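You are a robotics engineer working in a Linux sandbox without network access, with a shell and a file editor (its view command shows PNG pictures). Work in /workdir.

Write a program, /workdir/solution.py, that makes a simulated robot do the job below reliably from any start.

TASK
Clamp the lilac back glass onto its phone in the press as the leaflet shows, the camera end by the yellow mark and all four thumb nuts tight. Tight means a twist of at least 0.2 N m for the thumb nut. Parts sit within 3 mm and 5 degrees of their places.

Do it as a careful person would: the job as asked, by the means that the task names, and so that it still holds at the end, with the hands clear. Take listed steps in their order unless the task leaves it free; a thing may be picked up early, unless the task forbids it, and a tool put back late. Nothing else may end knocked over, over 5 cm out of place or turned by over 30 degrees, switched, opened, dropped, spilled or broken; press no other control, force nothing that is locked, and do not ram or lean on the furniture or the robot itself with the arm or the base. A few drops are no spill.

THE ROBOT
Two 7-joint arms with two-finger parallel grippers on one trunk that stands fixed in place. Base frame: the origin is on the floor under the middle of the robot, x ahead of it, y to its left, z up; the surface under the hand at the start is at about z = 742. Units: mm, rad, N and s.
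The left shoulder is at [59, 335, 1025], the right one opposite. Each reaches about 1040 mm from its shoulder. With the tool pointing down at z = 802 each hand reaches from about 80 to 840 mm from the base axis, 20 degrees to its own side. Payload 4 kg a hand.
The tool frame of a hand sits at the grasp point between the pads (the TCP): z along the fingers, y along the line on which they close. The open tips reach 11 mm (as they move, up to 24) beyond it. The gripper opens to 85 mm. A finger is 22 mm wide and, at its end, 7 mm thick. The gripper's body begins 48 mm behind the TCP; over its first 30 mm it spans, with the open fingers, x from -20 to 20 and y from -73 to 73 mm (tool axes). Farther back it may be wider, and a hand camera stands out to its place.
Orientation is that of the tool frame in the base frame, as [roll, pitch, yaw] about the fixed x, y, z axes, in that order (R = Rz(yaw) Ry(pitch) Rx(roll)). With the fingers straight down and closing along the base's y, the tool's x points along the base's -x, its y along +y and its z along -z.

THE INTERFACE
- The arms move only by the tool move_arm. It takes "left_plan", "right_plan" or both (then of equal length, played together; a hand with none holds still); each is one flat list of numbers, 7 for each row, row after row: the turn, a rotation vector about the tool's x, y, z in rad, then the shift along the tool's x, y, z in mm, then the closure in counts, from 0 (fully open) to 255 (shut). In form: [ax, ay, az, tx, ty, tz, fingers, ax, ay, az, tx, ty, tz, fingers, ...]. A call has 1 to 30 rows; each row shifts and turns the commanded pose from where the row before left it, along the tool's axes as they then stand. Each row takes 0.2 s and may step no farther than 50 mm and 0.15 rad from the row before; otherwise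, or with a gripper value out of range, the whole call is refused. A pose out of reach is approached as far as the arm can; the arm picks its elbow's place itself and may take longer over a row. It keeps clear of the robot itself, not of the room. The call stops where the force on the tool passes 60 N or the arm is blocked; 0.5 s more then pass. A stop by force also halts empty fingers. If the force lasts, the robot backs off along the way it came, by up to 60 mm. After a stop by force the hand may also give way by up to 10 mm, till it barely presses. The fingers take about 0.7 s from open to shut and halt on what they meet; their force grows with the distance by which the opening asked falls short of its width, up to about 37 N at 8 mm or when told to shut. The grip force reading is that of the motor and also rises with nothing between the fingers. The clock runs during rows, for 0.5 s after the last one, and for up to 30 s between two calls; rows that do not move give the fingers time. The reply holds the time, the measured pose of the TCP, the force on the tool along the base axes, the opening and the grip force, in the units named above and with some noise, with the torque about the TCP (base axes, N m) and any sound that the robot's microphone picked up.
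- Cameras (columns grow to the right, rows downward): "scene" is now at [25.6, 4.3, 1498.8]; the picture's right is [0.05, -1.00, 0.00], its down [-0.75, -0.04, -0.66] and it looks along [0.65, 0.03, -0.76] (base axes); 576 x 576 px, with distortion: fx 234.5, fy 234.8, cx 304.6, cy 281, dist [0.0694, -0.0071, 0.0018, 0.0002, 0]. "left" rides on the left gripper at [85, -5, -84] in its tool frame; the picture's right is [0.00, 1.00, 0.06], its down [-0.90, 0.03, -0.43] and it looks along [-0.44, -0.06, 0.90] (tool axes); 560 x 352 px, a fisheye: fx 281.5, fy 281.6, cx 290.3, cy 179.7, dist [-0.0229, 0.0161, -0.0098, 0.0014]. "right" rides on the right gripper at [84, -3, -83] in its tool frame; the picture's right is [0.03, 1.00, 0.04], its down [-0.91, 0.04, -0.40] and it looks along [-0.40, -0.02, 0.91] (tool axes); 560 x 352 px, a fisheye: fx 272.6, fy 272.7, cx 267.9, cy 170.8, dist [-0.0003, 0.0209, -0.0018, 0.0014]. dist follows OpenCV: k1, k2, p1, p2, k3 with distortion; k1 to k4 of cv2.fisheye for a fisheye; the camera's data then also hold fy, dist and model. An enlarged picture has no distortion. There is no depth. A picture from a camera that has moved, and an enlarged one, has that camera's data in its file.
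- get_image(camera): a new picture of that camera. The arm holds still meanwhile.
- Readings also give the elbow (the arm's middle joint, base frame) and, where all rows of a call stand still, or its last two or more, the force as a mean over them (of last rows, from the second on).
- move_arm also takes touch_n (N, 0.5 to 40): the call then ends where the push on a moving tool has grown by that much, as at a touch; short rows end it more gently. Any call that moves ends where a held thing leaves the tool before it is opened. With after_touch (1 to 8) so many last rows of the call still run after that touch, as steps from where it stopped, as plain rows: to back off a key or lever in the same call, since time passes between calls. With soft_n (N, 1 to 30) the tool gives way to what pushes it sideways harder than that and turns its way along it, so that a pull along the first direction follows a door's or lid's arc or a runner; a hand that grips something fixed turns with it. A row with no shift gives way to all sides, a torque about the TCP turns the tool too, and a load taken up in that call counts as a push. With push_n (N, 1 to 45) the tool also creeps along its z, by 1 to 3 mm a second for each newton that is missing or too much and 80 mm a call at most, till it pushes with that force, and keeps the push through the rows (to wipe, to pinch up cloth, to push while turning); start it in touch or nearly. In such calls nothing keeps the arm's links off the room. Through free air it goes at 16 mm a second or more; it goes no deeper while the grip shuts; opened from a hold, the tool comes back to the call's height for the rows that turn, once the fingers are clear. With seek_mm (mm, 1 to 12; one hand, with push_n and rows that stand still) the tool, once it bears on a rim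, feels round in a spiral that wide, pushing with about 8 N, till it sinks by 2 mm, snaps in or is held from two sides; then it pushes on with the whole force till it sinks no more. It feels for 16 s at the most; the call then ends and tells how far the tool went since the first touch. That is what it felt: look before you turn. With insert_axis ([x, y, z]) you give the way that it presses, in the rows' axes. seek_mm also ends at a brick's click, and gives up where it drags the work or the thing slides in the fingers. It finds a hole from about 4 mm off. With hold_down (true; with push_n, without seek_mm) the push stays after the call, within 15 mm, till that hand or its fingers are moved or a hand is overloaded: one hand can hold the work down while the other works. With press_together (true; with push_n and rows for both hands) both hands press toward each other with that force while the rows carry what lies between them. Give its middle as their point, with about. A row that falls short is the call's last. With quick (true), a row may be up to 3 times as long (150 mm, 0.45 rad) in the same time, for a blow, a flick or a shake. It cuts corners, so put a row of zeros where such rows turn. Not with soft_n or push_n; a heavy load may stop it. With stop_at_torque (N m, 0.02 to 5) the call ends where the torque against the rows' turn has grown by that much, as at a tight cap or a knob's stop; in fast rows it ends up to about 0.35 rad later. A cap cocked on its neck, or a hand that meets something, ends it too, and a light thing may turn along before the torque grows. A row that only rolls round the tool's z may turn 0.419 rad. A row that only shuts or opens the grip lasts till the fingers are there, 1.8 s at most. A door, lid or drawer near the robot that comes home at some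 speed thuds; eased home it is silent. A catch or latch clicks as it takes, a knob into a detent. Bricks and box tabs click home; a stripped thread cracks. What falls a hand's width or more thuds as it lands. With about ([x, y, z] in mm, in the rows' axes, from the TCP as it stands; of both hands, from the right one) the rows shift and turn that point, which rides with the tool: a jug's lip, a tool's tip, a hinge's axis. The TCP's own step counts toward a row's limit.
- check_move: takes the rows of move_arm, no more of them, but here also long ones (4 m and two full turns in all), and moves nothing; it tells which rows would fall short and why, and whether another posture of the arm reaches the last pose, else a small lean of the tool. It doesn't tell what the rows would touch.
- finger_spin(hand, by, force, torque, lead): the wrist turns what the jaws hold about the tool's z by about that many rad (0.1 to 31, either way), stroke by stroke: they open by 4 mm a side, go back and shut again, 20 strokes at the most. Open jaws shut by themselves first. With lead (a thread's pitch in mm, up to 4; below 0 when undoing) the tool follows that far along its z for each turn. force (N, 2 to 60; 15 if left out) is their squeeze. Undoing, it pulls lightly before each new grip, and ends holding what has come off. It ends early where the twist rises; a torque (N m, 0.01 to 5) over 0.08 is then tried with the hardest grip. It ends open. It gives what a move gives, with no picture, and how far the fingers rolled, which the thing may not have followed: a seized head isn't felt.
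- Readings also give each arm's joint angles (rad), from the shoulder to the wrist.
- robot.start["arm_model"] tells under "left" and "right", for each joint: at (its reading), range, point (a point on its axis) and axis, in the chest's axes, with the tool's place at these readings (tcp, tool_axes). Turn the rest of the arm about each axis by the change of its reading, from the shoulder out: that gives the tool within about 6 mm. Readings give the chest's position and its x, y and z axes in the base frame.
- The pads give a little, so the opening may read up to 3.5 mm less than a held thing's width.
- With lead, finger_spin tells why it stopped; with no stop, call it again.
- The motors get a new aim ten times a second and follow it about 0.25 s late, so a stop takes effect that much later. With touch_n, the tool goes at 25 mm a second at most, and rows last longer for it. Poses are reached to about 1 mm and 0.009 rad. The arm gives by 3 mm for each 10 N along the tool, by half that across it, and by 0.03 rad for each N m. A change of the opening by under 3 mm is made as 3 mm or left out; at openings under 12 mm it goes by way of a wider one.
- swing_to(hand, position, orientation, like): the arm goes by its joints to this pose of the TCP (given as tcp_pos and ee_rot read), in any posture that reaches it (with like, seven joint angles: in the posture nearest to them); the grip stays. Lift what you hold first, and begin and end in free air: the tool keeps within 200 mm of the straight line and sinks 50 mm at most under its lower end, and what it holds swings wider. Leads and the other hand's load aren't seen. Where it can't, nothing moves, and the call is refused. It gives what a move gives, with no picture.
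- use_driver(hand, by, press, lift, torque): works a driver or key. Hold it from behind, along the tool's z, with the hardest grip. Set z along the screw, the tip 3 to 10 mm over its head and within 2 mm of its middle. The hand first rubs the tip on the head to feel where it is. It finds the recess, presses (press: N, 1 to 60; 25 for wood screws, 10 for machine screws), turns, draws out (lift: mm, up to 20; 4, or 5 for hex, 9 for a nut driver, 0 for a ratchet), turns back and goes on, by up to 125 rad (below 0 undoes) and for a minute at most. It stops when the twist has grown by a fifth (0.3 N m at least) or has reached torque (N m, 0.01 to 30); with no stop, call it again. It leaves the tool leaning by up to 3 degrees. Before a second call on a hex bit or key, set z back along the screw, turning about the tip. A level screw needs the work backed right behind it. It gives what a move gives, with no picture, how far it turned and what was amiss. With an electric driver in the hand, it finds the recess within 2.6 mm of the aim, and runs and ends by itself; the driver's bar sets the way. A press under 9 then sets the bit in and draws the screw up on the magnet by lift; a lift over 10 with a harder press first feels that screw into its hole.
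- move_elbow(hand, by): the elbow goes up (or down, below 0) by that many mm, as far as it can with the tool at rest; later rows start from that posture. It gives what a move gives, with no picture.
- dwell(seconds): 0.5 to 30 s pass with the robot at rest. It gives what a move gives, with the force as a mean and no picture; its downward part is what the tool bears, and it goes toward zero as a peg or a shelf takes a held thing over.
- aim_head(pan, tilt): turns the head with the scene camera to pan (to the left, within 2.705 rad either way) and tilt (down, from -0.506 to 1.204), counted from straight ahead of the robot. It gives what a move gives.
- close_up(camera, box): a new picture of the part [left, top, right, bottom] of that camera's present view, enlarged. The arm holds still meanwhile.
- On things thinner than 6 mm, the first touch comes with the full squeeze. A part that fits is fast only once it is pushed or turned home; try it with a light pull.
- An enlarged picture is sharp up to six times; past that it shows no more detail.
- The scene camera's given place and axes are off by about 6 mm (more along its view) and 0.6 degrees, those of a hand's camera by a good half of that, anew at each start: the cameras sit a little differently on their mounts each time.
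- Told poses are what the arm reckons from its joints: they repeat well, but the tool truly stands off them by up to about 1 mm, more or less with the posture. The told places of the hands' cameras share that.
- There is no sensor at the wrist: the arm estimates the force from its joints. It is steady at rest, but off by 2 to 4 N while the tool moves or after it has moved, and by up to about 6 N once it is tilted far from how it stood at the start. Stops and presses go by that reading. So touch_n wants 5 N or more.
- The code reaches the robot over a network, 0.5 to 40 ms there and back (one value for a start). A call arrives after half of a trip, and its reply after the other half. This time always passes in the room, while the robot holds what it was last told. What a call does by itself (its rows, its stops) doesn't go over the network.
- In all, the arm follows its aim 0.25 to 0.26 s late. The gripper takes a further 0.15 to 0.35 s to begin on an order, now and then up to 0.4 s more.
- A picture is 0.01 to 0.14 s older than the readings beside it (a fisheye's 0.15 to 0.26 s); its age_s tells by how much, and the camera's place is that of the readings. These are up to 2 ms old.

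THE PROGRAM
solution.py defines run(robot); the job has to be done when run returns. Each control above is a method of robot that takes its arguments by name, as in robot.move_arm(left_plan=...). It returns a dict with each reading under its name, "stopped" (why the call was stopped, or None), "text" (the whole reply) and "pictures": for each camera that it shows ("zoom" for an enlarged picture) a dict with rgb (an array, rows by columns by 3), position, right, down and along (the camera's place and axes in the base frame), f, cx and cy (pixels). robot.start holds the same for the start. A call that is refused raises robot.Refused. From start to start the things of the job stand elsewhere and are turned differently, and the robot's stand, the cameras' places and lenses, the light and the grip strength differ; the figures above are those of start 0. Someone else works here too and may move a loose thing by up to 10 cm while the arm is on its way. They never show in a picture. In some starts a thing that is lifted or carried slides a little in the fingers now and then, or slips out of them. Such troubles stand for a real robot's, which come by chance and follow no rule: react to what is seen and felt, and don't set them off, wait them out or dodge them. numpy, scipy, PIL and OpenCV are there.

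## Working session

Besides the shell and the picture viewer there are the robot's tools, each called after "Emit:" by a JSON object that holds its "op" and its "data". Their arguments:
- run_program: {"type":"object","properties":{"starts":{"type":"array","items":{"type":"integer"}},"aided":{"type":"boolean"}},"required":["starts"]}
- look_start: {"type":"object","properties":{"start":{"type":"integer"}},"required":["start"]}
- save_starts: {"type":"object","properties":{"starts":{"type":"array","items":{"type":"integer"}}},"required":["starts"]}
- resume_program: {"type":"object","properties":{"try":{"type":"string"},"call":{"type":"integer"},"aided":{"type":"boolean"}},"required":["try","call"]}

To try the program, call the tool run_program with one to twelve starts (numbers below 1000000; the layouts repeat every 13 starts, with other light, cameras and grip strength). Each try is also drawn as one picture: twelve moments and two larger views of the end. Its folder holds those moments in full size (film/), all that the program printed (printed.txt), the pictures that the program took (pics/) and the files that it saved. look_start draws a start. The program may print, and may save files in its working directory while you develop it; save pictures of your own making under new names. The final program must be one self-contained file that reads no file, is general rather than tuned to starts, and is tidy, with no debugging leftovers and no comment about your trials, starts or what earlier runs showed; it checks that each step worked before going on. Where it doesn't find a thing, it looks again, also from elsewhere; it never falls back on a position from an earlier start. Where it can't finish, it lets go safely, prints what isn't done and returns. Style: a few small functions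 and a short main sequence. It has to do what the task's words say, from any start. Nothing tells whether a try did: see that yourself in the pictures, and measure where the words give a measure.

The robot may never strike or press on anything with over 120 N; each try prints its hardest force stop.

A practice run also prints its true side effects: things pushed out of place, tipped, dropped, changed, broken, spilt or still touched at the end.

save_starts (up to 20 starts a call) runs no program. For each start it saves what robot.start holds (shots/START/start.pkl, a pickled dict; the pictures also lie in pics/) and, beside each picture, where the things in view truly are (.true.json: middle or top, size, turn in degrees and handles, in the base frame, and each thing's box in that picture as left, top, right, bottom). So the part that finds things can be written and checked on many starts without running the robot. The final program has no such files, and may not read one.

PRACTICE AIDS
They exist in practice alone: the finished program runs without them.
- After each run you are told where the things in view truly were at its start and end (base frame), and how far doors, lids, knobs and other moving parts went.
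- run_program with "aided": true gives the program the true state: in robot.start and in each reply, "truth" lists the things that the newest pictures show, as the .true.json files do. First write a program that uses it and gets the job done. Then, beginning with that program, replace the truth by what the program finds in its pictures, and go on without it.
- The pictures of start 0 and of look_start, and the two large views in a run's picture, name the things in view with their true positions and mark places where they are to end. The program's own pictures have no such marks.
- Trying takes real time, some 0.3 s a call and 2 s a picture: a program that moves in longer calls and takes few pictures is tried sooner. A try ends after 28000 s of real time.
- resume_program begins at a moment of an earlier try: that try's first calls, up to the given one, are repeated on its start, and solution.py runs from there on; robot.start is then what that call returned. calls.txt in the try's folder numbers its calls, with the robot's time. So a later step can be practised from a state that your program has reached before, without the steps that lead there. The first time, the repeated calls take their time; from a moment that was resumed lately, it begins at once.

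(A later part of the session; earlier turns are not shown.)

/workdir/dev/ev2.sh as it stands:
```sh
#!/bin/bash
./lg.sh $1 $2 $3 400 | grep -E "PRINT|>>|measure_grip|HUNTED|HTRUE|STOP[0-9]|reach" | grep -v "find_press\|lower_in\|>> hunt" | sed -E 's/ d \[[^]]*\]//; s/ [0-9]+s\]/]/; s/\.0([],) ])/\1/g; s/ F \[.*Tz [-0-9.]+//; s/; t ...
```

Emit:
{"op": "run_program", "data": {"starts": [13,14,15,16,17,18,21,23], "aided": true}}

```text
start 13: the program ran to its end; ended at 906 s after 435 calls; force stops 0; side effects: none; picture: runs/037_start13/film.png
truly, at the start (base frame, mm): press base middle [658.0, 58.0, 774.0], turned -87.0 degrees; plain silicone pad middle [849.0, 109.0, 747.0], turned -103.0 degrees; freshly glued phone middle [666.0, 295.0, 763.0], turned 93.0 degrees; lilac back glass middle [754.0, 295.0, 759.0], turned 75.0 degrees; windowed silicone pad middle [852.0, 288.0, 761.0], turned 95.0 degrees; pressure plate middle [825.0, -114.0, 766.0], turned -79.0 degrees; end stop middle [646.0, 187.0, 752.0], turned -83.0 degrees; end stop middle [642.0, -199.0, 752.0], turned -131.0 degrees; nylon spacer middle [699.0, -105.0, 749.0], turned -90.0 degrees; nylon spacer middle [737.0, -137.0, 749.0], turned -109.0 degrees; nylon spacer middle [727.0, -215.0, 749.0], turned -104.0 degrees; nylon spacer middle [748.0, 180.0, 749.0], turned -91.0 degrees; thumb nut middle [604.0, -123.0, 751.0], turned -88.0 degrees; thumb nut middle [712.0, -181.0, 751.0], turned -116.0 degrees; thumb nut middle [612.0, -235.0, 751.0], turned -99.0 degrees; thumb nut middle [650.0, -76.0, 751.0], turned -123.0 degrees
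truly, at the end (base frame, mm): press base middle [472.0, 55.0, 772.0], turned -87.0 degrees; plain silicone pad middle [472.0, 53.0, 761.0], turned 93.0 degrees; freshly glued phone middle [472.0, 55.0, 768.0], turned -87.0 degrees; lilac back glass middle [472.0, 54.0, 771.0], turned -87.0 degrees; windowed silicone pad middle [471.0, 54.0, 774.0], turned -87.0 degrees; pressure plate middle [524.0, 55.0, 827.0], turned -87.0 degrees; end stop middle [475.0, -17.0, 766.0], turned -87.0 degrees; end stop middle [469.0, 126.0, 766.0], turned 93.0 degrees; nylon spacer middle [699.0, -105.0, 749.0], turned -90.0 degrees; nylon spacer middle [737.0, -137.0, 749.0], turned -109.0 degrees; nylon spacer middle [727.0, -215.0, 749.0], turned -104.0 degrees; nylon spacer middle [748.0, 180.0, 749.0], turned -91.0 degrees; thumb nut middle [604.0, -123.0, 751.0], turned -88.0 degrees; thumb nut middle [712.0, -181.0, 751.0], turned -116.0 degrees; thumb nut middle [612.0, -235.0, 751.0], turned -99.0 degrees; thumb nut middle [650.0, -76.0, 751.0], turned -123.0 degrees
fitting the plain pad: it doesn't go down into its seat
fitting the pressure plate: the left hand met something on its way
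fitting the pressure plate: the left hand met something on its way
fitting the pressure plate: the left hand met something on its way
fitting the pressure plate: the left hand met something on its way
fitting the pressure plate: the left hand met something on its way
fitting the pressure plate: the left hand met something on its way
fitting the pressure plate: the left hand met something on its way
fitting the pressure plate: the left hand met something on its way
Stopped, as fitting the pressure plate failed again and again. Not don
real 2320

start 14: the program ran to its end; ended at 1258 s after 353 calls; force stops 0; side effects: none; picture: runs/037_start14/film.png
truly, at the start (base frame, mm): press base middle [665.0, 80.0, 776.0], turned -92.0 degrees; plain silicone pad middle [848.0, 143.0, 748.0], turned -81.0 degrees; freshly glued phone middle [674.0, 319.0, 764.0], turned -87.0 degrees; lilac back glass middle [765.0, 327.0, 760.0], turned 98.0 degrees; windowed silicone pad middle [868.0, 323.0, 762.0], turned 90.0 degrees; pressure plate middle [849.0, -85.0, 768.0], turned -83.0 degrees; end stop middle [673.0, -172.0, 754.0], turned 95.0 degrees; end stop middle [766.0, 214.0, 754.0], turned -82.0 degrees; nylon spacer middle [731.0, -84.0, 751.0], turned -83.0 degrees; nylon spacer middle [666.0, -127.0, 751.0], turned -98.0 degrees; nylon spacer middle [741.0, -142.0, 751.0], turned -123.0 degrees; nylon spacer middle [859.0, -204.0, 751.0], turned -95.0 degrees; thumb nut middle [631.0, -134.0, 753.0], turned -112.0 degrees; thumb nut middle [743.0, -191.0, 753.0], turned -115.0 degrees; thumb nut middle [621.0, 213.0, 753.0], turned -99.0 degrees; thumb nut middle [667.0, -46.0, 753.0], turned -84.0 degrees
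truly, at the end (base frame, mm): press base middle [473.0, 66.0, 774.0], turned -92.0 degrees; plain silicone pad middle [848.0, 143.0, 748.0], turned -81.0 degrees; freshly glued phone middle [674.0, 319.0, 764.0], turned -87.0 degrees; lilac back glass middle [765.0, 327.0, 760.0], turned 98.0 degrees; windowed silicone pad middle [868.0, 323.0, 762.0], turned 90.0 degrees; pressure plate middle [849.0, -85.0, 768.0], turned -83.0 degrees; end stop middle [476.0, 138.0, 768.0], turned 89.0 degrees; end stop middle [766.0, 214.0, 754.0], turned -82.0 degrees; nylon spacer middle [731.0, -84.0, 751.0], turned -83.0 degrees; nylon spacer middle [666.0, -127.0, 751.0], turned -98.0 degrees; nylon spacer middle [741.0, -142.0, 751.0], turned -123.0 degrees; nylon spacer middle [859.0, -204.0, 751.0], turned -95.0 degrees; thumb nut middle [631.0, -134.0, 753.0], turned -112.0 degrees; thumb nut middle [743.0, -191.0, 753.0], turned -115.0 degrees; thumb nut middle [621.0, 213.0, 753.0], turned -99.0 degrees; thumb nut middle [667.0, -46.0, 753.0], turned -84.0 degrees
fitting the end stop: it isn't between the fingers
fitting the end stop: the right hand met something on its way
fitting the end stop: the left arm falls short
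fitting the end stop: the left arm falls short
fitting the end stop: the left arm falls short
fitting the end stop: the left arm falls short
fitting the end stop: the left arm falls short
fitting the end stop: the left arm falls short
fitting the end stop: the left arm falls short
fitting the end stop: the left arm falls short
fitting the end stop: the left arm falls short
fitting the end stop: the left arm falls short
Stopped, as fitting the end stop failed again and again. Not done: fit
real 4618

start 15: the program ran to its end; ended at 2367 s after 1095 calls; force stops 0; side effects: hp element tipped; pr bush0 on the floor; hp element was pushed out of place; picture: runs/037_start15/film.png
truly, at the start (base frame, mm): press base middle [704.0, 83.0, 781.0], turned -106.0 degrees; plain silicone pad middle [827.0, 133.0, 753.0], turned -104.0 degrees; freshly glued phone middle [659.0, 351.0, 770.0], turned -84.0 degrees; lilac back glass middle [753.0, 355.0, 765.0], turned 105.0 degrees; windowed silicone pad middle [846.0, 369.0, 767.0], turned 106.0 degrees; pressure plate middle [873.0, -55.0, 773.0], turned -88.0 degrees; end stop middle [657.0, 252.0, 759.0], turned -64.0 degrees; end stop middle [776.0, -182.0, 759.0], turned 114.0 degrees; nylon spacer middle [623.0, -146.0, 756.0], turned -97.0 degrees; nylon spacer middle [696.0, -225.0, 756.0], turned -93.0 degrees; nylon spacer middle [728.0, -160.0, 756.0], turned -88.0 degrees; nylon spacer middle [743.0, -64.0, 756.0], turned -85.0 degrees; thumb nut middle [751.0, 206.0, 758.0], turned -84.0 degrees; thumb nut middle [670.0, -105.0, 758.0], turned -91.0 degrees; thumb nut middle [644.0, -208.0, 758.0], turned -89.0 degrees; thumb nut middle [729.0, -119.0, 758.0], turned -120.0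 degrees
truly, at the end (base frame, mm): 
setting up the press: the press didn't follow the hands
fitting the spacer: the fingers met something beside it
fitting the spacer: it can't be taken as it lies
fitting the spacer: it can't be taken as it lies
fitting the spacer: it can't be taken as it lies
fitting the spacer: it can't be taken as it lies
fitting the spacer: it can't be taken as it lies
fitting the spacer: it can't be taken as it lies
fitting the spacer: it can't be taken as it lies
fitting the spacer: it can't be taken as it lies
fitting the spacer: it can't be taken as it lies
fitting the spacer: it isn't between the fingers
Stopped, as fitting the spacer failed again and again. Not done: fitti
real 4212

start 16: the program ran to its end; ended at 2665 s after 1069 calls; force stops 0; side effects: none; picture: runs/037_start16/film.png
truly, at the start (base frame, mm): press base middle [693.0, 81.0, 775.0], turned -100.0 degrees; plain silicone pad middle [822.0, 157.0, 748.0], turned -86.0 degrees; freshly glued phone middle [625.0, 315.0, 764.0], turned 87.0 degrees; lilac back glass middle [735.0, 323.0, 760.0], turned -95.0 degrees; windowed silicone pad middle [834.0, 313.0, 762.0], turned 97.0 degrees; pressure plate middle [833.0, -113.0, 767.0], turned -90.0 degrees; end stop middle [636.0, -158.0, 753.0], turned 105.0 degrees; end stop middle [673.0, -86.0, 753.0], turned -59.0 degrees; nylon spacer middle [643.0, -64.0, 750.0], turned -90.0 degrees; nylon spacer middle [752.0, 216.0, 750.0], turned -73.0 degrees; nylon spacer middle [626.0, -126.0, 750.0], turned -78.0 degrees; thumb nut middle [729.0, -226.0, 752.0], turned -82.0 degrees; thumb nut middle [625.0, 193.0, 752.0], turned -68.0 degrees; thumb nut middle [743.0, -135.0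, 752.0], turned -114.0 degrees; thumb nut middle [700.0, -176.0, 752.0], turned -86.0 degrees; new element middle [684.0, -499.0, 785.0], turned -82.0 degrees
truly, at the end (base frame, mm): press base middle [474.0, 78.0, 773.0], turned -99.0 degrees; plain silicone pad middle [475.0, 77.0, 762.0], turned -99.0 degrees; freshly glued phone middle [475.0, 78.0, 769.0], turned -99.0 degrees; lilac back glass middle [475.0, 77.0, 772.0], turned -99.0 degrees; windowed silicone pad middle [474.0, 77.0, 775.0], turned -99.0 degrees; pressure plate middle [475.0, 79.0, 800.0], turned -98.0 degrees; end stop middle [464.0, 7.0, 767.0], turned 81.0 degrees; end stop middle [486.0, 149.0, 767.0], turned -98.0 degrees; nylon spacer middle [445.0, 163.0, 793.0], turned -20.0 degrees; nylon spacer middle [421.0, 5.0, 793.0], turned -68.0 degrees; nylon spacer middle [504.0, -7.0, 793.0], turned -36.0 degrees; nylon spacer middle [528.0, 151.0, 793.0], turned -174.0 degrees; thumb nut middle [504.0, -7.0, 805.0], turned -71.0 degrees; thumb nut middle [528.0, 151.0, 805.0], turned 50.0 degrees; thumb nut middle [445.0, 163.0, 805.0], turned -96.0 degrees; thumb nut middle [404.0, 176.0, 750.0], turned 120.0 degrees
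fitting the end stop: it isn't between the fingers
fitting the thumb nut: it can't be taken as it lies
raise RuntimeError('dev time cap')
                                 ^^
real 5001

start 17: the program ran to its end; ended at 1367 s after 690 calls; force stops 0; side effects: none; picture: runs/037_start17/film.png
truly, at the start (base frame, mm): press base middle [691.0, 30.0, 778.0], turned -97.0 degrees; plain silicone pad middle [835.0, 75.0, 750.0], turned -108.0 degrees; freshly glued phone middle [692.0, 280.0, 767.0], turned -78.0 degrees; lilac back glass middle [786.0, 283.0, 762.0], turned -96.0 degrees; windowed silicone pad middle [885.0, 286.0, 764.0], turned -82.0 degrees; pressure plate middle [845.0, -146.0, 770.0], turned -84.0 degrees; end stop middle [653.0, 158.0, 756.0], turned -87.0 degrees; end stop middle [763.0, 151.0, 756.0], turned -109.0 degrees; nylon spacer middle [634.0, -184.0, 753.0], turned -85.0 degrees; nylon spacer middle [666.0, -115.0, 753.0], turned -126.0 degrees; nylon spacer middle [622.0, -93.0, 753.0], turned -82.0 degrees; nylon spacer middle [776.0, -267.0, 753.0], turned -74.0 degrees; thumb nut middle [663.0, -152.0, 755.0], turned -104.0 degrees; thumb nut middle [736.0, -145.0, 755.0], turned -106.0 degrees; thumb nut middle [724.0, -196.0, 755.0], turned -78.0 degrees; thumb nut middle [690.0, -229.0, 755.0], turned -104.0 degrees
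truly, at the end (base frame, mm): press base middle [471.0, 33.0, 776.0], turned -97.0 degrees; plain silicone pad middle [471.0, 31.0, 764.0], turned -97.0 degrees; freshly glued phone middle [471.0, 32.0, 771.0], turned -98.0 degrees; lilac back glass middle [471.0, 34.0, 775.0], turned -97.0 degrees; windowed silicone pad middle [471.0, 34.0, 778.0], turned -97.0 degrees; pressure plate middle [472.0, 33.0, 802.0], turned -97.0 degrees; end stop middle [462.0, -39.0, 770.0], turned -97.0 degrees; end stop middle [481.0, 104.0, 770.0], turned -97.0 degrees; nylon spacer middle [439.0, 117.0, 795.0], turned -44.0 degrees; nylon spacer middle [522.0, 106.0, 795.0], turned -172.0 degrees; nylon spacer middle [480.0, 282.0, 751.0], turned 158.0 degrees; nylon spacer middle [502.0, -52.0, 795.0], turned -40.0 degrees; thumb nut middle [663.0, -152.0, 755.0], turned -104.0 degrees; thumb nut middle [736.0, -145.0, 755.0], turned -105.0 degrees; thumb nut middle [724.0, -196.0, 755.0], turned -78.0 degrees; thumb nut middle [690.0, -229.0, 755.0], turned -104.0 degrees
fitting the spacer: the left hand met something on its way
fitting the spacer: the fingers met something beside it
fitting the spacer: the left arm falls short
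fitting the spacer: the left arm falls short
fitting the spacer: the left arm falls short
fitting the spacer: the left arm falls short
fitting the spacer: the left arm falls short
fitting the spacer: the left arm falls short
fitting the spacer: it can't be taken as it lies
fitting the spacer: the right arm falls short
fitting the spacer: the left arm falls short
fitting the spacer: the left arm falls short
Stopped, as fitting the spacer failed again and again. Not done: fitti
real 2892

start 18: the program ran to its end; ended at 2837 s after 1167 calls; force stops 0; side effects: pr nut1 on the floor; picture: runs/037_start18/film.png
truly, at the start (base frame, mm): press base middle [691.0, -12.0, 763.0], turned -92.0 degrees; plain silicone pad middle [819.0, 33.0, 735.0], turned -116.0 degrees; freshly glued phone middle [653.0, 261.0, 751.0], turned 96.0 degrees; lilac back glass middle [776.0, 245.0, 747.0], turned 74.0 degrees; windowed silicone pad middle [873.0, 222.0, 749.0], turned -100.0 degrees; pressure plate middle [813.0, -216.0, 754.0], turned -85.0 degrees; end stop middle [649.0, 114.0, 740.0], turned -75.0 degrees; end stop middle [640.0, -200.0, 740.0], turned -101.0 degrees; nylon spacer middle [688.0, -175.0, 737.0], turned -56.0 degrees; nylon spacer middle [633.0, -133.0, 737.0], turned -87.0 degrees; nylon spacer middle [593.0, -171.0, 737.0], turned -84.0 degrees; nylon spacer middle [722.0, -346.0, 737.0], turned -93.0 degrees; thumb nut middle [707.0, -222.0, 739.0], turned -116.0 degrees; thumb nut middle [705.0, 121.0, 739.0], turned -122.0 degrees; thumb nut middle [587.0, -286.0, 739.0], turned -97.0 degrees; thumb nut middle [637.0, -305.0, 739.0], turned -105.0 degrees
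truly, at the end (base frame, mm): press base middle [471.0, -11.0, 761.0], turned -92.0 degrees; plain silicone pad middle [472.0, -12.0, 749.0], turned 88.0 degrees; freshly glued phone middle [471.0, -12.0, 756.0], turned -92.0 degrees; lilac back glass middle [472.0, -11.0, 759.0], turned -92.0 degrees; windowed silicone pad middle [471.0, -11.0, 762.0], turned -92.0 degrees; pressure plate middle [472.0, -11.0, 787.0], turned -92.0 degrees; end stop middle [468.0, -83.0, 754.0], turned -92.0 degrees; end stop middle [475.0, 60.0, 754.0], turned -92.0 degrees; nylon spacer middle [510.0, -93.0, 780.0], turned -28.0 degrees; nylon spacer middle [426.0, -90.0, 780.0], turned -87.0 degrees; nylon spacer middle [433.0, 71.0, 780.0], turned -79.0 degrees; nylon spacer middle [516.0, 67.0, 780.0], turned 75.0 degrees; thumb nut middle [433.0, 70.0, 792.0], turned -73.0 degrees; thumb nut middle [819.0, -1331.0, -3.0], turned -45.0 degrees; thumb nut middle [510.0, -93.0, 792.0], turned -150.0 degrees; thumb nut middle [517.0, 67.0, 792.0], turned 5.0 degrees
fitting the end stop: it isn't between the fingers
fitting the end stop: the right arm falls short
fitting the back glass: it isn't between the fingers
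fitting the thumb nut: the left arm falls short
fitting the thumb nut: the fingers met something beside it
fitting the thumb nut: the left arm falls short
fitting the thumb nut: the fingers met something beside it
fitting the thumb nut: it isn't between the fingers
fitting the thumb nut: it isn't between the fingers
fitting the thumb nut: the left arm falls short
fitting the thumb nut: it isn't between the fingers
fitting the thumb nut: it isn't between the fingers
raise RuntimeError('dev time cap')
                                 ^^
real 5001

start 21: the program ran to its end; ended at 2988 s after 1329 calls; force stops 0; side effects: pr bush0 on the floor; picture: runs/037_start21/film.png
truly, at the start (base frame, mm): press base middle [677.0, -2.0, 764.0], turned -81.0 degrees; plain silicone pad middle [827.0, 29.0, 737.0], turned -83.0 degrees; freshly glued phone middle [672.0, 302.0, 753.0], turned 73.0 degrees; lilac back glass middle [777.0, 260.0, 749.0], turned -97.0 degrees; windowed silicone pad middle [867.0, 230.0, 751.0], turned -95.0 degrees; pressure plate middle [837.0, -205.0, 756.0], turned -103.0 degrees; end stop middle [646.0, -201.0, 742.0], turned -72.0 degrees; end stop middle [708.0, 145.0, 742.0], turned -91.0 degrees; nylon spacer middle [721.0, -161.0, 739.0], turned -103.0 degrees; nylon spacer middle [598.0, -168.0, 739.0], turned -115.0 degrees; nylon spacer middle [732.0, -271.0, 739.0], turned -97.0 degrees; nylon spacer middle [728.0, -211.0, 739.0], turned -61.0 degrees; thumb nut middle [654.0, -280.0, 741.0], turned -78.0 degrees; thumb nut middle [664.0, -152.0, 741.0], turned -77.0 degrees; thumb nut middle [652.0, 177.0, 741.0], turned -101.0 degrees; thumb nut middle [702.0, -240.0, 741.0], turned -94.0 degrees
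truly, at the end (base frame, mm): press base middle [473.0, -5.0, 762.0], turned -82.0 degrees; plain silicone pad middle [474.0, -6.0, 751.0], turned -82.0 degrees; freshly glued phone middle [473.0, -5.0, 758.0], turned -82.0 degrees; lilac back glass middle [474.0, -5.0, 761.0], turned -82.0 degrees; windowed silicone pad middle [474.0, -5.0, 764.0], turned -82.0 degrees; pressure plate middle [473.0, -4.0, 789.0], turned -82.0 degrees; end stop middle [464.0, 67.0, 756.0], turned 98.0 degrees; end stop middle [484.0, -76.0, 756.0], turned -82.0 degrees; nylon spacer middle [475.0, 155.0, 0.0], turned -41.0 degrees; nylon spacer middle [421.0, 69.0, 782.0], turned -104.0 degrees; nylon spacer middle [527.0, -78.0, 782.0], turned -39.0 degrees; nylon spacer middle [504.0, 80.0, 782.0], turned -69.0 degrees; thumb nut middle [654.0, -280.0, 741.0], turned -78.0 degrees; thumb nut middle [664.0, -152.0, 741.0], turned -77.0 degrees; thumb nut middle [652.0, 177.0, 741.0], turned -101.0 degrees; thumb nut middle [702.0, -240.0, 741.0], turned -94.0 degrees
fitting the spacer: the fingers met something beside it
fitting the spacer: it can't be taken as it lies
fitting the spacer: it can't be taken as it lies
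fitting the spacer: the left arm falls short
fitting the spacer: it can't be taken as it lies
fitting the spacer: it isn't between the fingers
fitting the spacer: it can't be taken as it lies
fitting the spacer: it can't be taken as it lies
fitting the spacer: the left arm falls short
fitting the spacer: it can't be taken as it lies
fitting the spacer: it can't be taken as it lies
Stopped, as fitting the spacer failed again and again. Not done: fitti
real 4863

start 23: the program ran to its end; ended at 2096 s after 873 calls; force stops 0; side effects: none; picture: runs/037_start23/film.png
truly, at the start (base frame, mm): press base middle [701.0, 47.0, 772.0], turned -90.0 degrees; plain silicone pad middle [853.0, 98.0, 745.0], turned -99.0 degrees; freshly glued phone middle [629.0, 289.0, 761.0], turned 129.0 degrees; lilac back glass middle [740.0, 293.0, 757.0], turned -76.0 degrees; windowed silicone pad middle [837.0, 317.0, 759.0], turned 106.0 degrees; pressure plate middle [853.0, -139.0, 764.0], turned -85.0 degrees; end stop middle [648.0, 184.0, 750.0], turned -104.0 degrees; end stop middle [789.0, 162.0, 750.0], turned -92.0 degrees; nylon spacer middle [701.0, -106.0, 747.0], turned -134.0 degrees; nylon spacer middle [753.0, -119.0, 747.0], turned -104.0 degrees; nylon spacer middle [750.0, -179.0, 747.0], turned -46.0 degrees; nylon spacer middle [760.0, -210.0, 747.0], turned -127.0 degrees; thumb nut middle [628.0, -68.0, 749.0], turned -68.0 degrees; thumb nut middle [658.0, -137.0, 749.0], turned -76.0 degrees; thumb nut middle [628.0, -222.0, 749.0], turned -114.0 degrees; thumb nut middle [688.0, -200.0, 749.0], turned -117.0 degrees
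truly, at the end (base frame, mm): press base middle [472.0, 47.0, 770.0], turned -89.0 degrees; plain silicone pad middle [473.0, 46.0, 759.0], turned 91.0 degrees; freshly glued phone middle [473.0, 47.0, 766.0], turned -89.0 degrees; lilac back glass middle [473.0, 48.0, 769.0], turned -89.0 degrees; windowed silicone pad middle [473.0, 47.0, 772.0], turned -89.0 degrees; pressure plate middle [473.0, 47.0, 797.0], turned -89.0 degrees; end stop middle [474.0, -25.0, 764.0], turned 91.0 degrees; end stop middle [471.0, 119.0, 764.0], turned -89.0 degrees; nylon spacer middle [109.0, 167.0, 53.0], turned 114.0 degrees; nylon spacer middle [429.0, 126.0, 790.0], turned -61.0 degrees; nylon spacer middle [513.0, 127.0, 790.0], turned 4.0 degrees; nylon spacer middle [516.0, -32.0, 790.0], turned -90.0 degrees; thumb nut middle [628.0, -68.0, 749.0], turned -68.0 degrees; thumb nut middle [658.0, -137.0, 749.0], turned -76.0 degrees; thumb nut middle [628.0, -222.0, 749.0], turned -114.0 degrees; thumb nut middle [688.0, -200.0, 749.0], turned -117.0 degrees
fitting the end stop: it isn't between the fingers
fitting the end stop: the fingers met something beside it
fitting the end stop: it isn't between the fingers
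fitting the end stop: it isn't between the fingers
fitting the end stop: it isn't between the fingers
fitting the end stop: it isn't between the fingers
fitting the spacer: the right arm falls short
fitting the spacer: it can't be taken as it lies
fitting the spacer: the left arm falls short
fitting the spacer: it can't be taken as it lies
raise RuntimeError('dev time cap')
                                 ^^
real 5003
```

```bash
cd /workdir/dev; ls; wc -l p*.py; cat mk.sh; cat e3.sh; cat lg.sh; ls /workdir; ls /workdir/runs 2>/dev/null | tail -20
```

```text
cal1.py
carries.py
e1.py
e10.py
e11.py
e12.py
e13.py
e14.py
e15.py
e16.py
e17.py
e18.py
e19.py
e2.py
e3.py
e3.sh
e4.py
e5.py
e6.py
e7.py
e8.py
e9.py
ed.py
edit.py
ev.sh
ev2.sh
fake.py
geo1.py
harness.py
layouts.py
lg.sh
lib0.py
mk.sh
mont.py
moved.py
old
ov.sh
p1_head.py
p2_parts.py
p3_vision.py
p4_hand.py
p5_job.py
p6_pick.py
p7_put.py
p8_main.py
plan.py
rv.py
seeks.py
slides.py
spins.py
studs.py
sv.py
t1.py
t10.py
t11.py
t2.py
t3.py
t4.py
t5.py
t6.py
t7.py
t8.py
t9.py
vis.py
wr.py
x0.npy
   90 p1_head.py
  141 p2_parts.py
  241 p3_vision.py
  176 p4_hand.py
  237 p5_job.py
  340 p6_pick.py
  154 p7_put.py
   51 p8_main.py
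   27 plan.py
 1457 total
#!/bin/bash
cd /workdir/dev
if [ -n "$1" ]; then cat p[0-9]_*.py harness.py $1 > ../solution.py; else cat p[0-9]_*.py > ../solution.py; fi
python3 -m py_compile ../solution.py
#!/bin/bash
./ev2.sh $1 $2 $3 ${4:-120} | grep -v "t6 STOP\|>> attempt\|measure\|HTRUE\|HUNTED" | sed 's/fitting the //; s/back glass/G/g; s/the held thing //; s/hand out of reach,approached as far as the arm can//; s/>> //; s/PRINT //'
#!/bin/bash
# lg.sh run from to
awk -F'[][ ]' -v a=${2:-0} -v b=${3:-99999} '$2>=a && $2<=b' /workdir/runs/$1/dbg.txt | grep -v "candidates.*q=0.[0-5]" | sed -E 's/ q \[[^]]*\]//; s/ +/ /g; s/\[ /[/g; s/ \]/]/g; s/stopped in row ([0-9]+) \([a-z]+ hand\):/STOP\1/; s/the force on the tool changed by as much.*/touch/; s/, /,/g; s/ \. move / /; s/\{.touch_n.: ([0-9]+)\}/t\1/' | cut -c1-${4:-190}
__pycache__
dev
pics
runs
shots
solution.py
start0
view
035_start8
035_start9
036_start0
036_start11
036_start12
036_start2
036_start4
036_start5
036_start6
036_start7
036_start8
036_start9
037_start13
037_start14
037_start15
037_start16
037_start17
037_start18
037_start21
037_start23
```

```bash
cd /workdir/dev; cat p1_*.py p2_*.py
```

```text
"""Clamps the back glass onto its phone in the press, in the order of the leaflet.

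Poses are 4 x 4 matrices in the base frame, in mm. A part's frame lies in the middle of its
underside, with x along its length, toward the camera end or the yellow mark.
"""
from contextlib import suppress
from dataclasses import dataclass, field, replace
from functools import partial
from itertools import product

import cv2
import numpy as np
from scipy.ndimage import maximum_filter1d
from scipy.optimize import least_squares
from scipy.sparse.csgraph import dijkstra
from scipy.spatial import KDTree
from scipy.spatial.transform import Rotation

inv, norm = np.linalg.inv, np.linalg.norm


class Replan(Exception):
    """A thing doesn't lie as it was thought to."""


class Retry(Exception):
    """This attempt at a step has failed, and another may work."""


class GiveUp(Exception):
    """The job can't be finished."""


# ---------------------------------------------------------------- geometry

def shift(x=0.0, y=0.0, z=0.0):
    pose = np.eye(4)
    pose[:3, 3] = x, y, z
    return pose


def turn(x=0.0, y=0.0, z=0.0):
    """The turn by a rotation vector, in degrees."""
    pose = np.eye(4)
    pose[:3, :3] = cv2.Rodrigues(np.radians([x, y, z]))[0]
    return pose


def nudge(six):
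    return shift(*six[:3]) @ turn(*six[3:6])


def rotvec(pose):
    return Rotation.from_matrix(pose[:3, :3]).as_rotvec(degrees=True)


def apply(pose, points):
    return np.asarray(points, float) @ pose[:3, :3].T + pose[:3, 3]


def bearing(vector):
    return np.degrees(np.arctan2(vector[1], vector[0]))


def yaw_of(pose):
    return bearing(pose[:3, 0])


def apart(pose, other):
    """The level distance between two poses."""
    return norm(pose[:2, 3] - other[:2, 3])


def lean(pose):
    return np.degrees(np.arccos(min(1.0, abs(pose[2, 2]))))


def wrap(angle, period=360):
    return (angle + period / 2) % period - period / 2


def upright(place, yaw):
    return shift(*place[:3]) @ turn(z=yaw)


def tool_pose(place, yaw, tilt=0.0):
    """Fingers down and the camera toward yaw; with a tilt the fingertips point that way too."""
    return upright(place, yaw) @ turn(y=-tilt) @ turn(x=180)


# ---------------------------------------------------------------- the parts

def rim(length, width, corner, z, at=(0, 0), wall=0.0, bright=0, hole=False, pitch=3.0):
    """Edge points of a rounded rectangle. A row holds the place, the level direction off the face, the
    edge's climb, the height of the wall beneath, and +1 or -1 if the face is surely brighter or darker."""
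    corners = np.array([[1, 1], [-1, 1], [-1, -1], [1, -1], [1, 1]]) * (np.array([length, width]) / 2 - corner)
    rows = []
    for side in range(4):
        steps = max(4, int(corner * 1.6 / pitch)) if corner else 0
        for angle in (side + (np.arange(steps) + 0.5) / max(steps, 1)) * np.pi / 2:
            out = np.array([np.cos(angle), np.sin(angle)])
            rows.append([*(corners[side] + corner * out), *out])
        out = np.array([[0, 1], [-1, 0], [0, -1], [1, 0]][side])
        run = corners[side + 1] - corners[side]
        steps = int(norm(run) / pitch)
        rows += [[*(corners[side] + corner * out + run * (k + 0.5) / steps), *out] for k in range(steps)]
    sign = -1 if hole else 1
    return np.array([[x + at[0], y + at[1], z, sign * u, sign * v, 0, wall, bright] for x, y, u, v in rows])


def disc(diameter, z, at=(0, 0), **how):
    return rim(diameter, diameter, diameter / 2, z, at, pitch=1.5, **how)


def mark(corners, z):
    """Edge points of a bright polygon whose corners run anticlockwise."""
    rows = []
    for a, b in zip(np.array(corners), np.roll(corners, -1, axis=0)):
        u, v = (b - a) / norm(b - a)
        rows += [[*(a + (b - a) * s), z, v, -u, 0, 0, 1] for s in np.linspace(0.12, 0.88, 16)]
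    return np.array(rows)


def wheel(diameter, ends, z, flanks=8):
    """Edge points of a cylinder that lies along x at height z: the upper halves of its ends, and its flanks."""
    radius = diameter / 2
    return np.array([[x, radius * np.cos(angle), z + radius * np.sin(angle), -np.sin(angle), 0, np.cos(angle), 0, 0]
                     for x in ends for angle in np.linspace(0.2, np.pi - 0.2, int(diameter) + 2)]
                    + [[x, side * radius, z, 0, side, 0, 0, 0]
                       for side in (1, -1) for x in np.linspace(ends[0] + 0.8, ends[-1] - 0.8, flanks)])


@dataclass(eq=False)
class Kind:
    name: str
    size: tuple         # length, width and height of the body
    period: int         # the turn after which it looks the same; 0 if it is round
    patch: np.ndarray   # points on its face that show its colour
    colour: tuple       # range of hue in degrees, of saturation, and of brightness against the scene
    edges: np.ndarray
    toppled: bool = False
    cover: tuple = ()   # boxes that sit on it and hide some of its edges

    @property
    def large(self):
        return self.size[0] > 100


STUDS = [(80, 42), (-80, -42), (80, -42), (-80, 42)]
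SIDE_PINS = [(x, y) for x in (30, -45) for y in (33, -33)]
END_PINS = [(x, y) for x in (72, -72) for y in (14, -14)]
BED, STUD_TOP, END_PIN_TOP, KNOB_TOP, KNOB_WIDTH, RACK_HEIGHT, MAT = 16, 60.3, 28, 44, 30, 14, 2

PRESS = Kind("press base", (190, 110, BED), 360, disc(5, BED, (48, 47.5)), (20, 70, 0.35, 1, 0.7, 9), np.vstack(
    [rim(190, 110, 6, BED - 0.5, wall=BED - 0.5, pitch=5), mark([(48, 38), (60.2, 52.3), (35.8, 52.3)], BED)]
    + [disc(4, STUD_TOP, at) for at in STUDS] + [disc(3.5, 32, at, bright=1) for at in SIDE_PINS]
    + [disc(2.5, END_PIN_TOP, at, bright=1) for at in END_PINS]))
STOP = Kind("end stop", (48, 18, 16), 180, disc(12, 16), (190, 255, 0.25, 1, 0.3, 9), np.vstack(
    [rim(48, 18, 0, 16, wall=16, pitch=1.5)]
    + [disc(5.9, 16, (x, 0), hole=True, bright=1) for x in (14, -14)]))
PAD = Kind("plain pad", (124, 58, 5), 180, rim(100, 44, 9, 5), (-30, 22, 0.4, 1, 0.4, 9),
           rim(124, 58, 3, 5, wall=5))
PHONE = Kind("phone", (124, 58, 8), 360, disc(28, 8, (-6, 0)), (-10, 45, 0.25, 1, 0.4, 9), np.vstack(
    [rim(124, 58, 7, 7, wall=6), rim(113, 47, 3, 8.2), disc(38, 8.2, (-6, 0)),
     disc(18, 8.2, (-6, 0), bright=-1), rim(25, 17, 4, 10, (43, -12))]))
GLASS = Kind("back glass", (124, 58, 1), 360, rim(80, 44, 9, 1, (-15, 0)), (235, 335, 0.1, 0.7, 0.4, 9), np.vstack(
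    [rim(124, 58, 7, 1, wall=1), rim(28, 20, 4, 1, (43, -12), wall=1, hole=True, pitch=2)]))
WINDOW_PAD = Kind("windowed pad", (124, 58, 5), 360, rim(80, 44, 9, 5, (-15, 0)), (22, 60, 0.45, 1, 0.6, 9), np.vstack(
    [rim(124, 58, 3, 5, wall=5), rim(28, 20, 4, 5, (43, -12), wall=5, hole=True, pitch=2)]))
PLATE = Kind("pressure plate", (186, 106, 10), 180, disc(90, 10), (-180, 180, 0, 0.4, 0.4, 9), np.vstack(
    [rim(186, 106, 0, 10, wall=10, pitch=4)] + [disc(7.3, 10, at, hole=True) for at in STUDS]))
SPACER = Kind("spacer", (16, 16, 10), 0, disc(11.4, 10), (-180, 180, 0, 0.42, 1.0, 9), np.vstack(
    [disc(16, 10, wall=10), disc(6.9, 10, hole=True)]))
NUT = Kind("thumb nut", (26, 26, 14), 0, disc(16, 14), (25, 65, 0.3, 1, 0.5, 9), np.vstack(
    [disc(25.2, 14, wall=10.7), disc(5.4, 14, bright=-1)]))

FLAT = (PAD, PHONE, GLASS, WINDOW_PAD)

# The small parts as they may lie after a fall. The top of one that lies on its side faces +x.
LYING_STOP = Kind(STOP.name, (16, 48, 18), 180, disc(10, 18), STOP.colour, rim(16, 48, 0, 18, wall=18, pitch=1.5), True)
LYING_SPACER = Kind(SPACER.name, (10, 16, 16), 180, disc(5, 16), (-180, 180, 0, 0.42, 0.8, 9), wheel(16, (-5, 5), 8), True)
LYING_NUT = Kind(NUT.name, (14, 26, 26), 360, disc(6, 26, (2.5, 0)), (20, 65, 0.3, 1, 0.2, 9), np.vstack(
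    [wheel(25.6, (-2.4, 7), 13), wheel(14, (-7,), 13, 0), wheel(6, (-7, 7), 13, 0)]), True)
UPTURNED_NUT = Kind(NUT.name, NUT.size, 0, disc(1.5, 14), (10, 65, 0.68, 1, 0, 9), np.vstack(
    [disc(25.5, 9.8, wall=9.8), disc(14, 14, wall=4.2), disc(6.4, 14), disc(6.4, 14)]), True)
LIES = (STOP, LYING_STOP, *FLAT, PLATE, SPACER, LYING_SPACER, NUT, LYING_NUT, UPTURNED_NUT)

# The steps of the leaflet: each part with its seat in the frame of the press.
PLATE_TOP, NUT_START, NUT_HOME = 44.7, 58.6, 54.4
STEPS = ([(STOP, upright((x, 0, BED), 90)) for x in (72, -72)]
         + [(PAD, shift(z=BED)), (PHONE, shift(z=21)), (GLASS, shift(z=29)), (WINDOW_PAD, shift(z=30)),
            (PLATE, shift(z=35))]
         + [(SPACER, shift(*stud, PLATE_TOP)) for stud in STUDS] + [(NUT, shift(*stud, NUT_START)) for stud in STUDS])

# How high over its underside the fingertips hold each part.
TIPS = {STOP: 3, PAD: -1.2, PHONE: -1.5, GLASS: -4.5, WINDOW_PAD: -2, PLATE: 22, SPACER: 2, NUT: 3}


def family(kind):
    """A part in all the ways that it may lie."""
    return [other for other in LIES if other.name == kind.name]


@dataclass(eq=False)
class Thing:
    kind: Kind
    pose: np.ndarray


class Load(Thing):
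    """A thing between the fingers, in the tool's frame."""

    @property
    def crosswise(self):
        return bool(self.kind.period) and not self.kind.large and abs(self.pose[1, 0]) > 0.7

    @property
    def rolls(self):
        """Whether tilting the hand forward would turn it toward standing."""
        return self.kind.toppled and not self.crosswise and (self.kind.period < 360 or self.pose[0, 0] > 0)

    @property
    def width(self):
        return KNOB_WIDTH if self.kind is PLATE else self.kind.size[0 if self.crosswise else 1]

    @property
    def wide(self):
        """The opening with which the fingers pass it."""
        return self.width + (14 if self.kind.large else 9)
```

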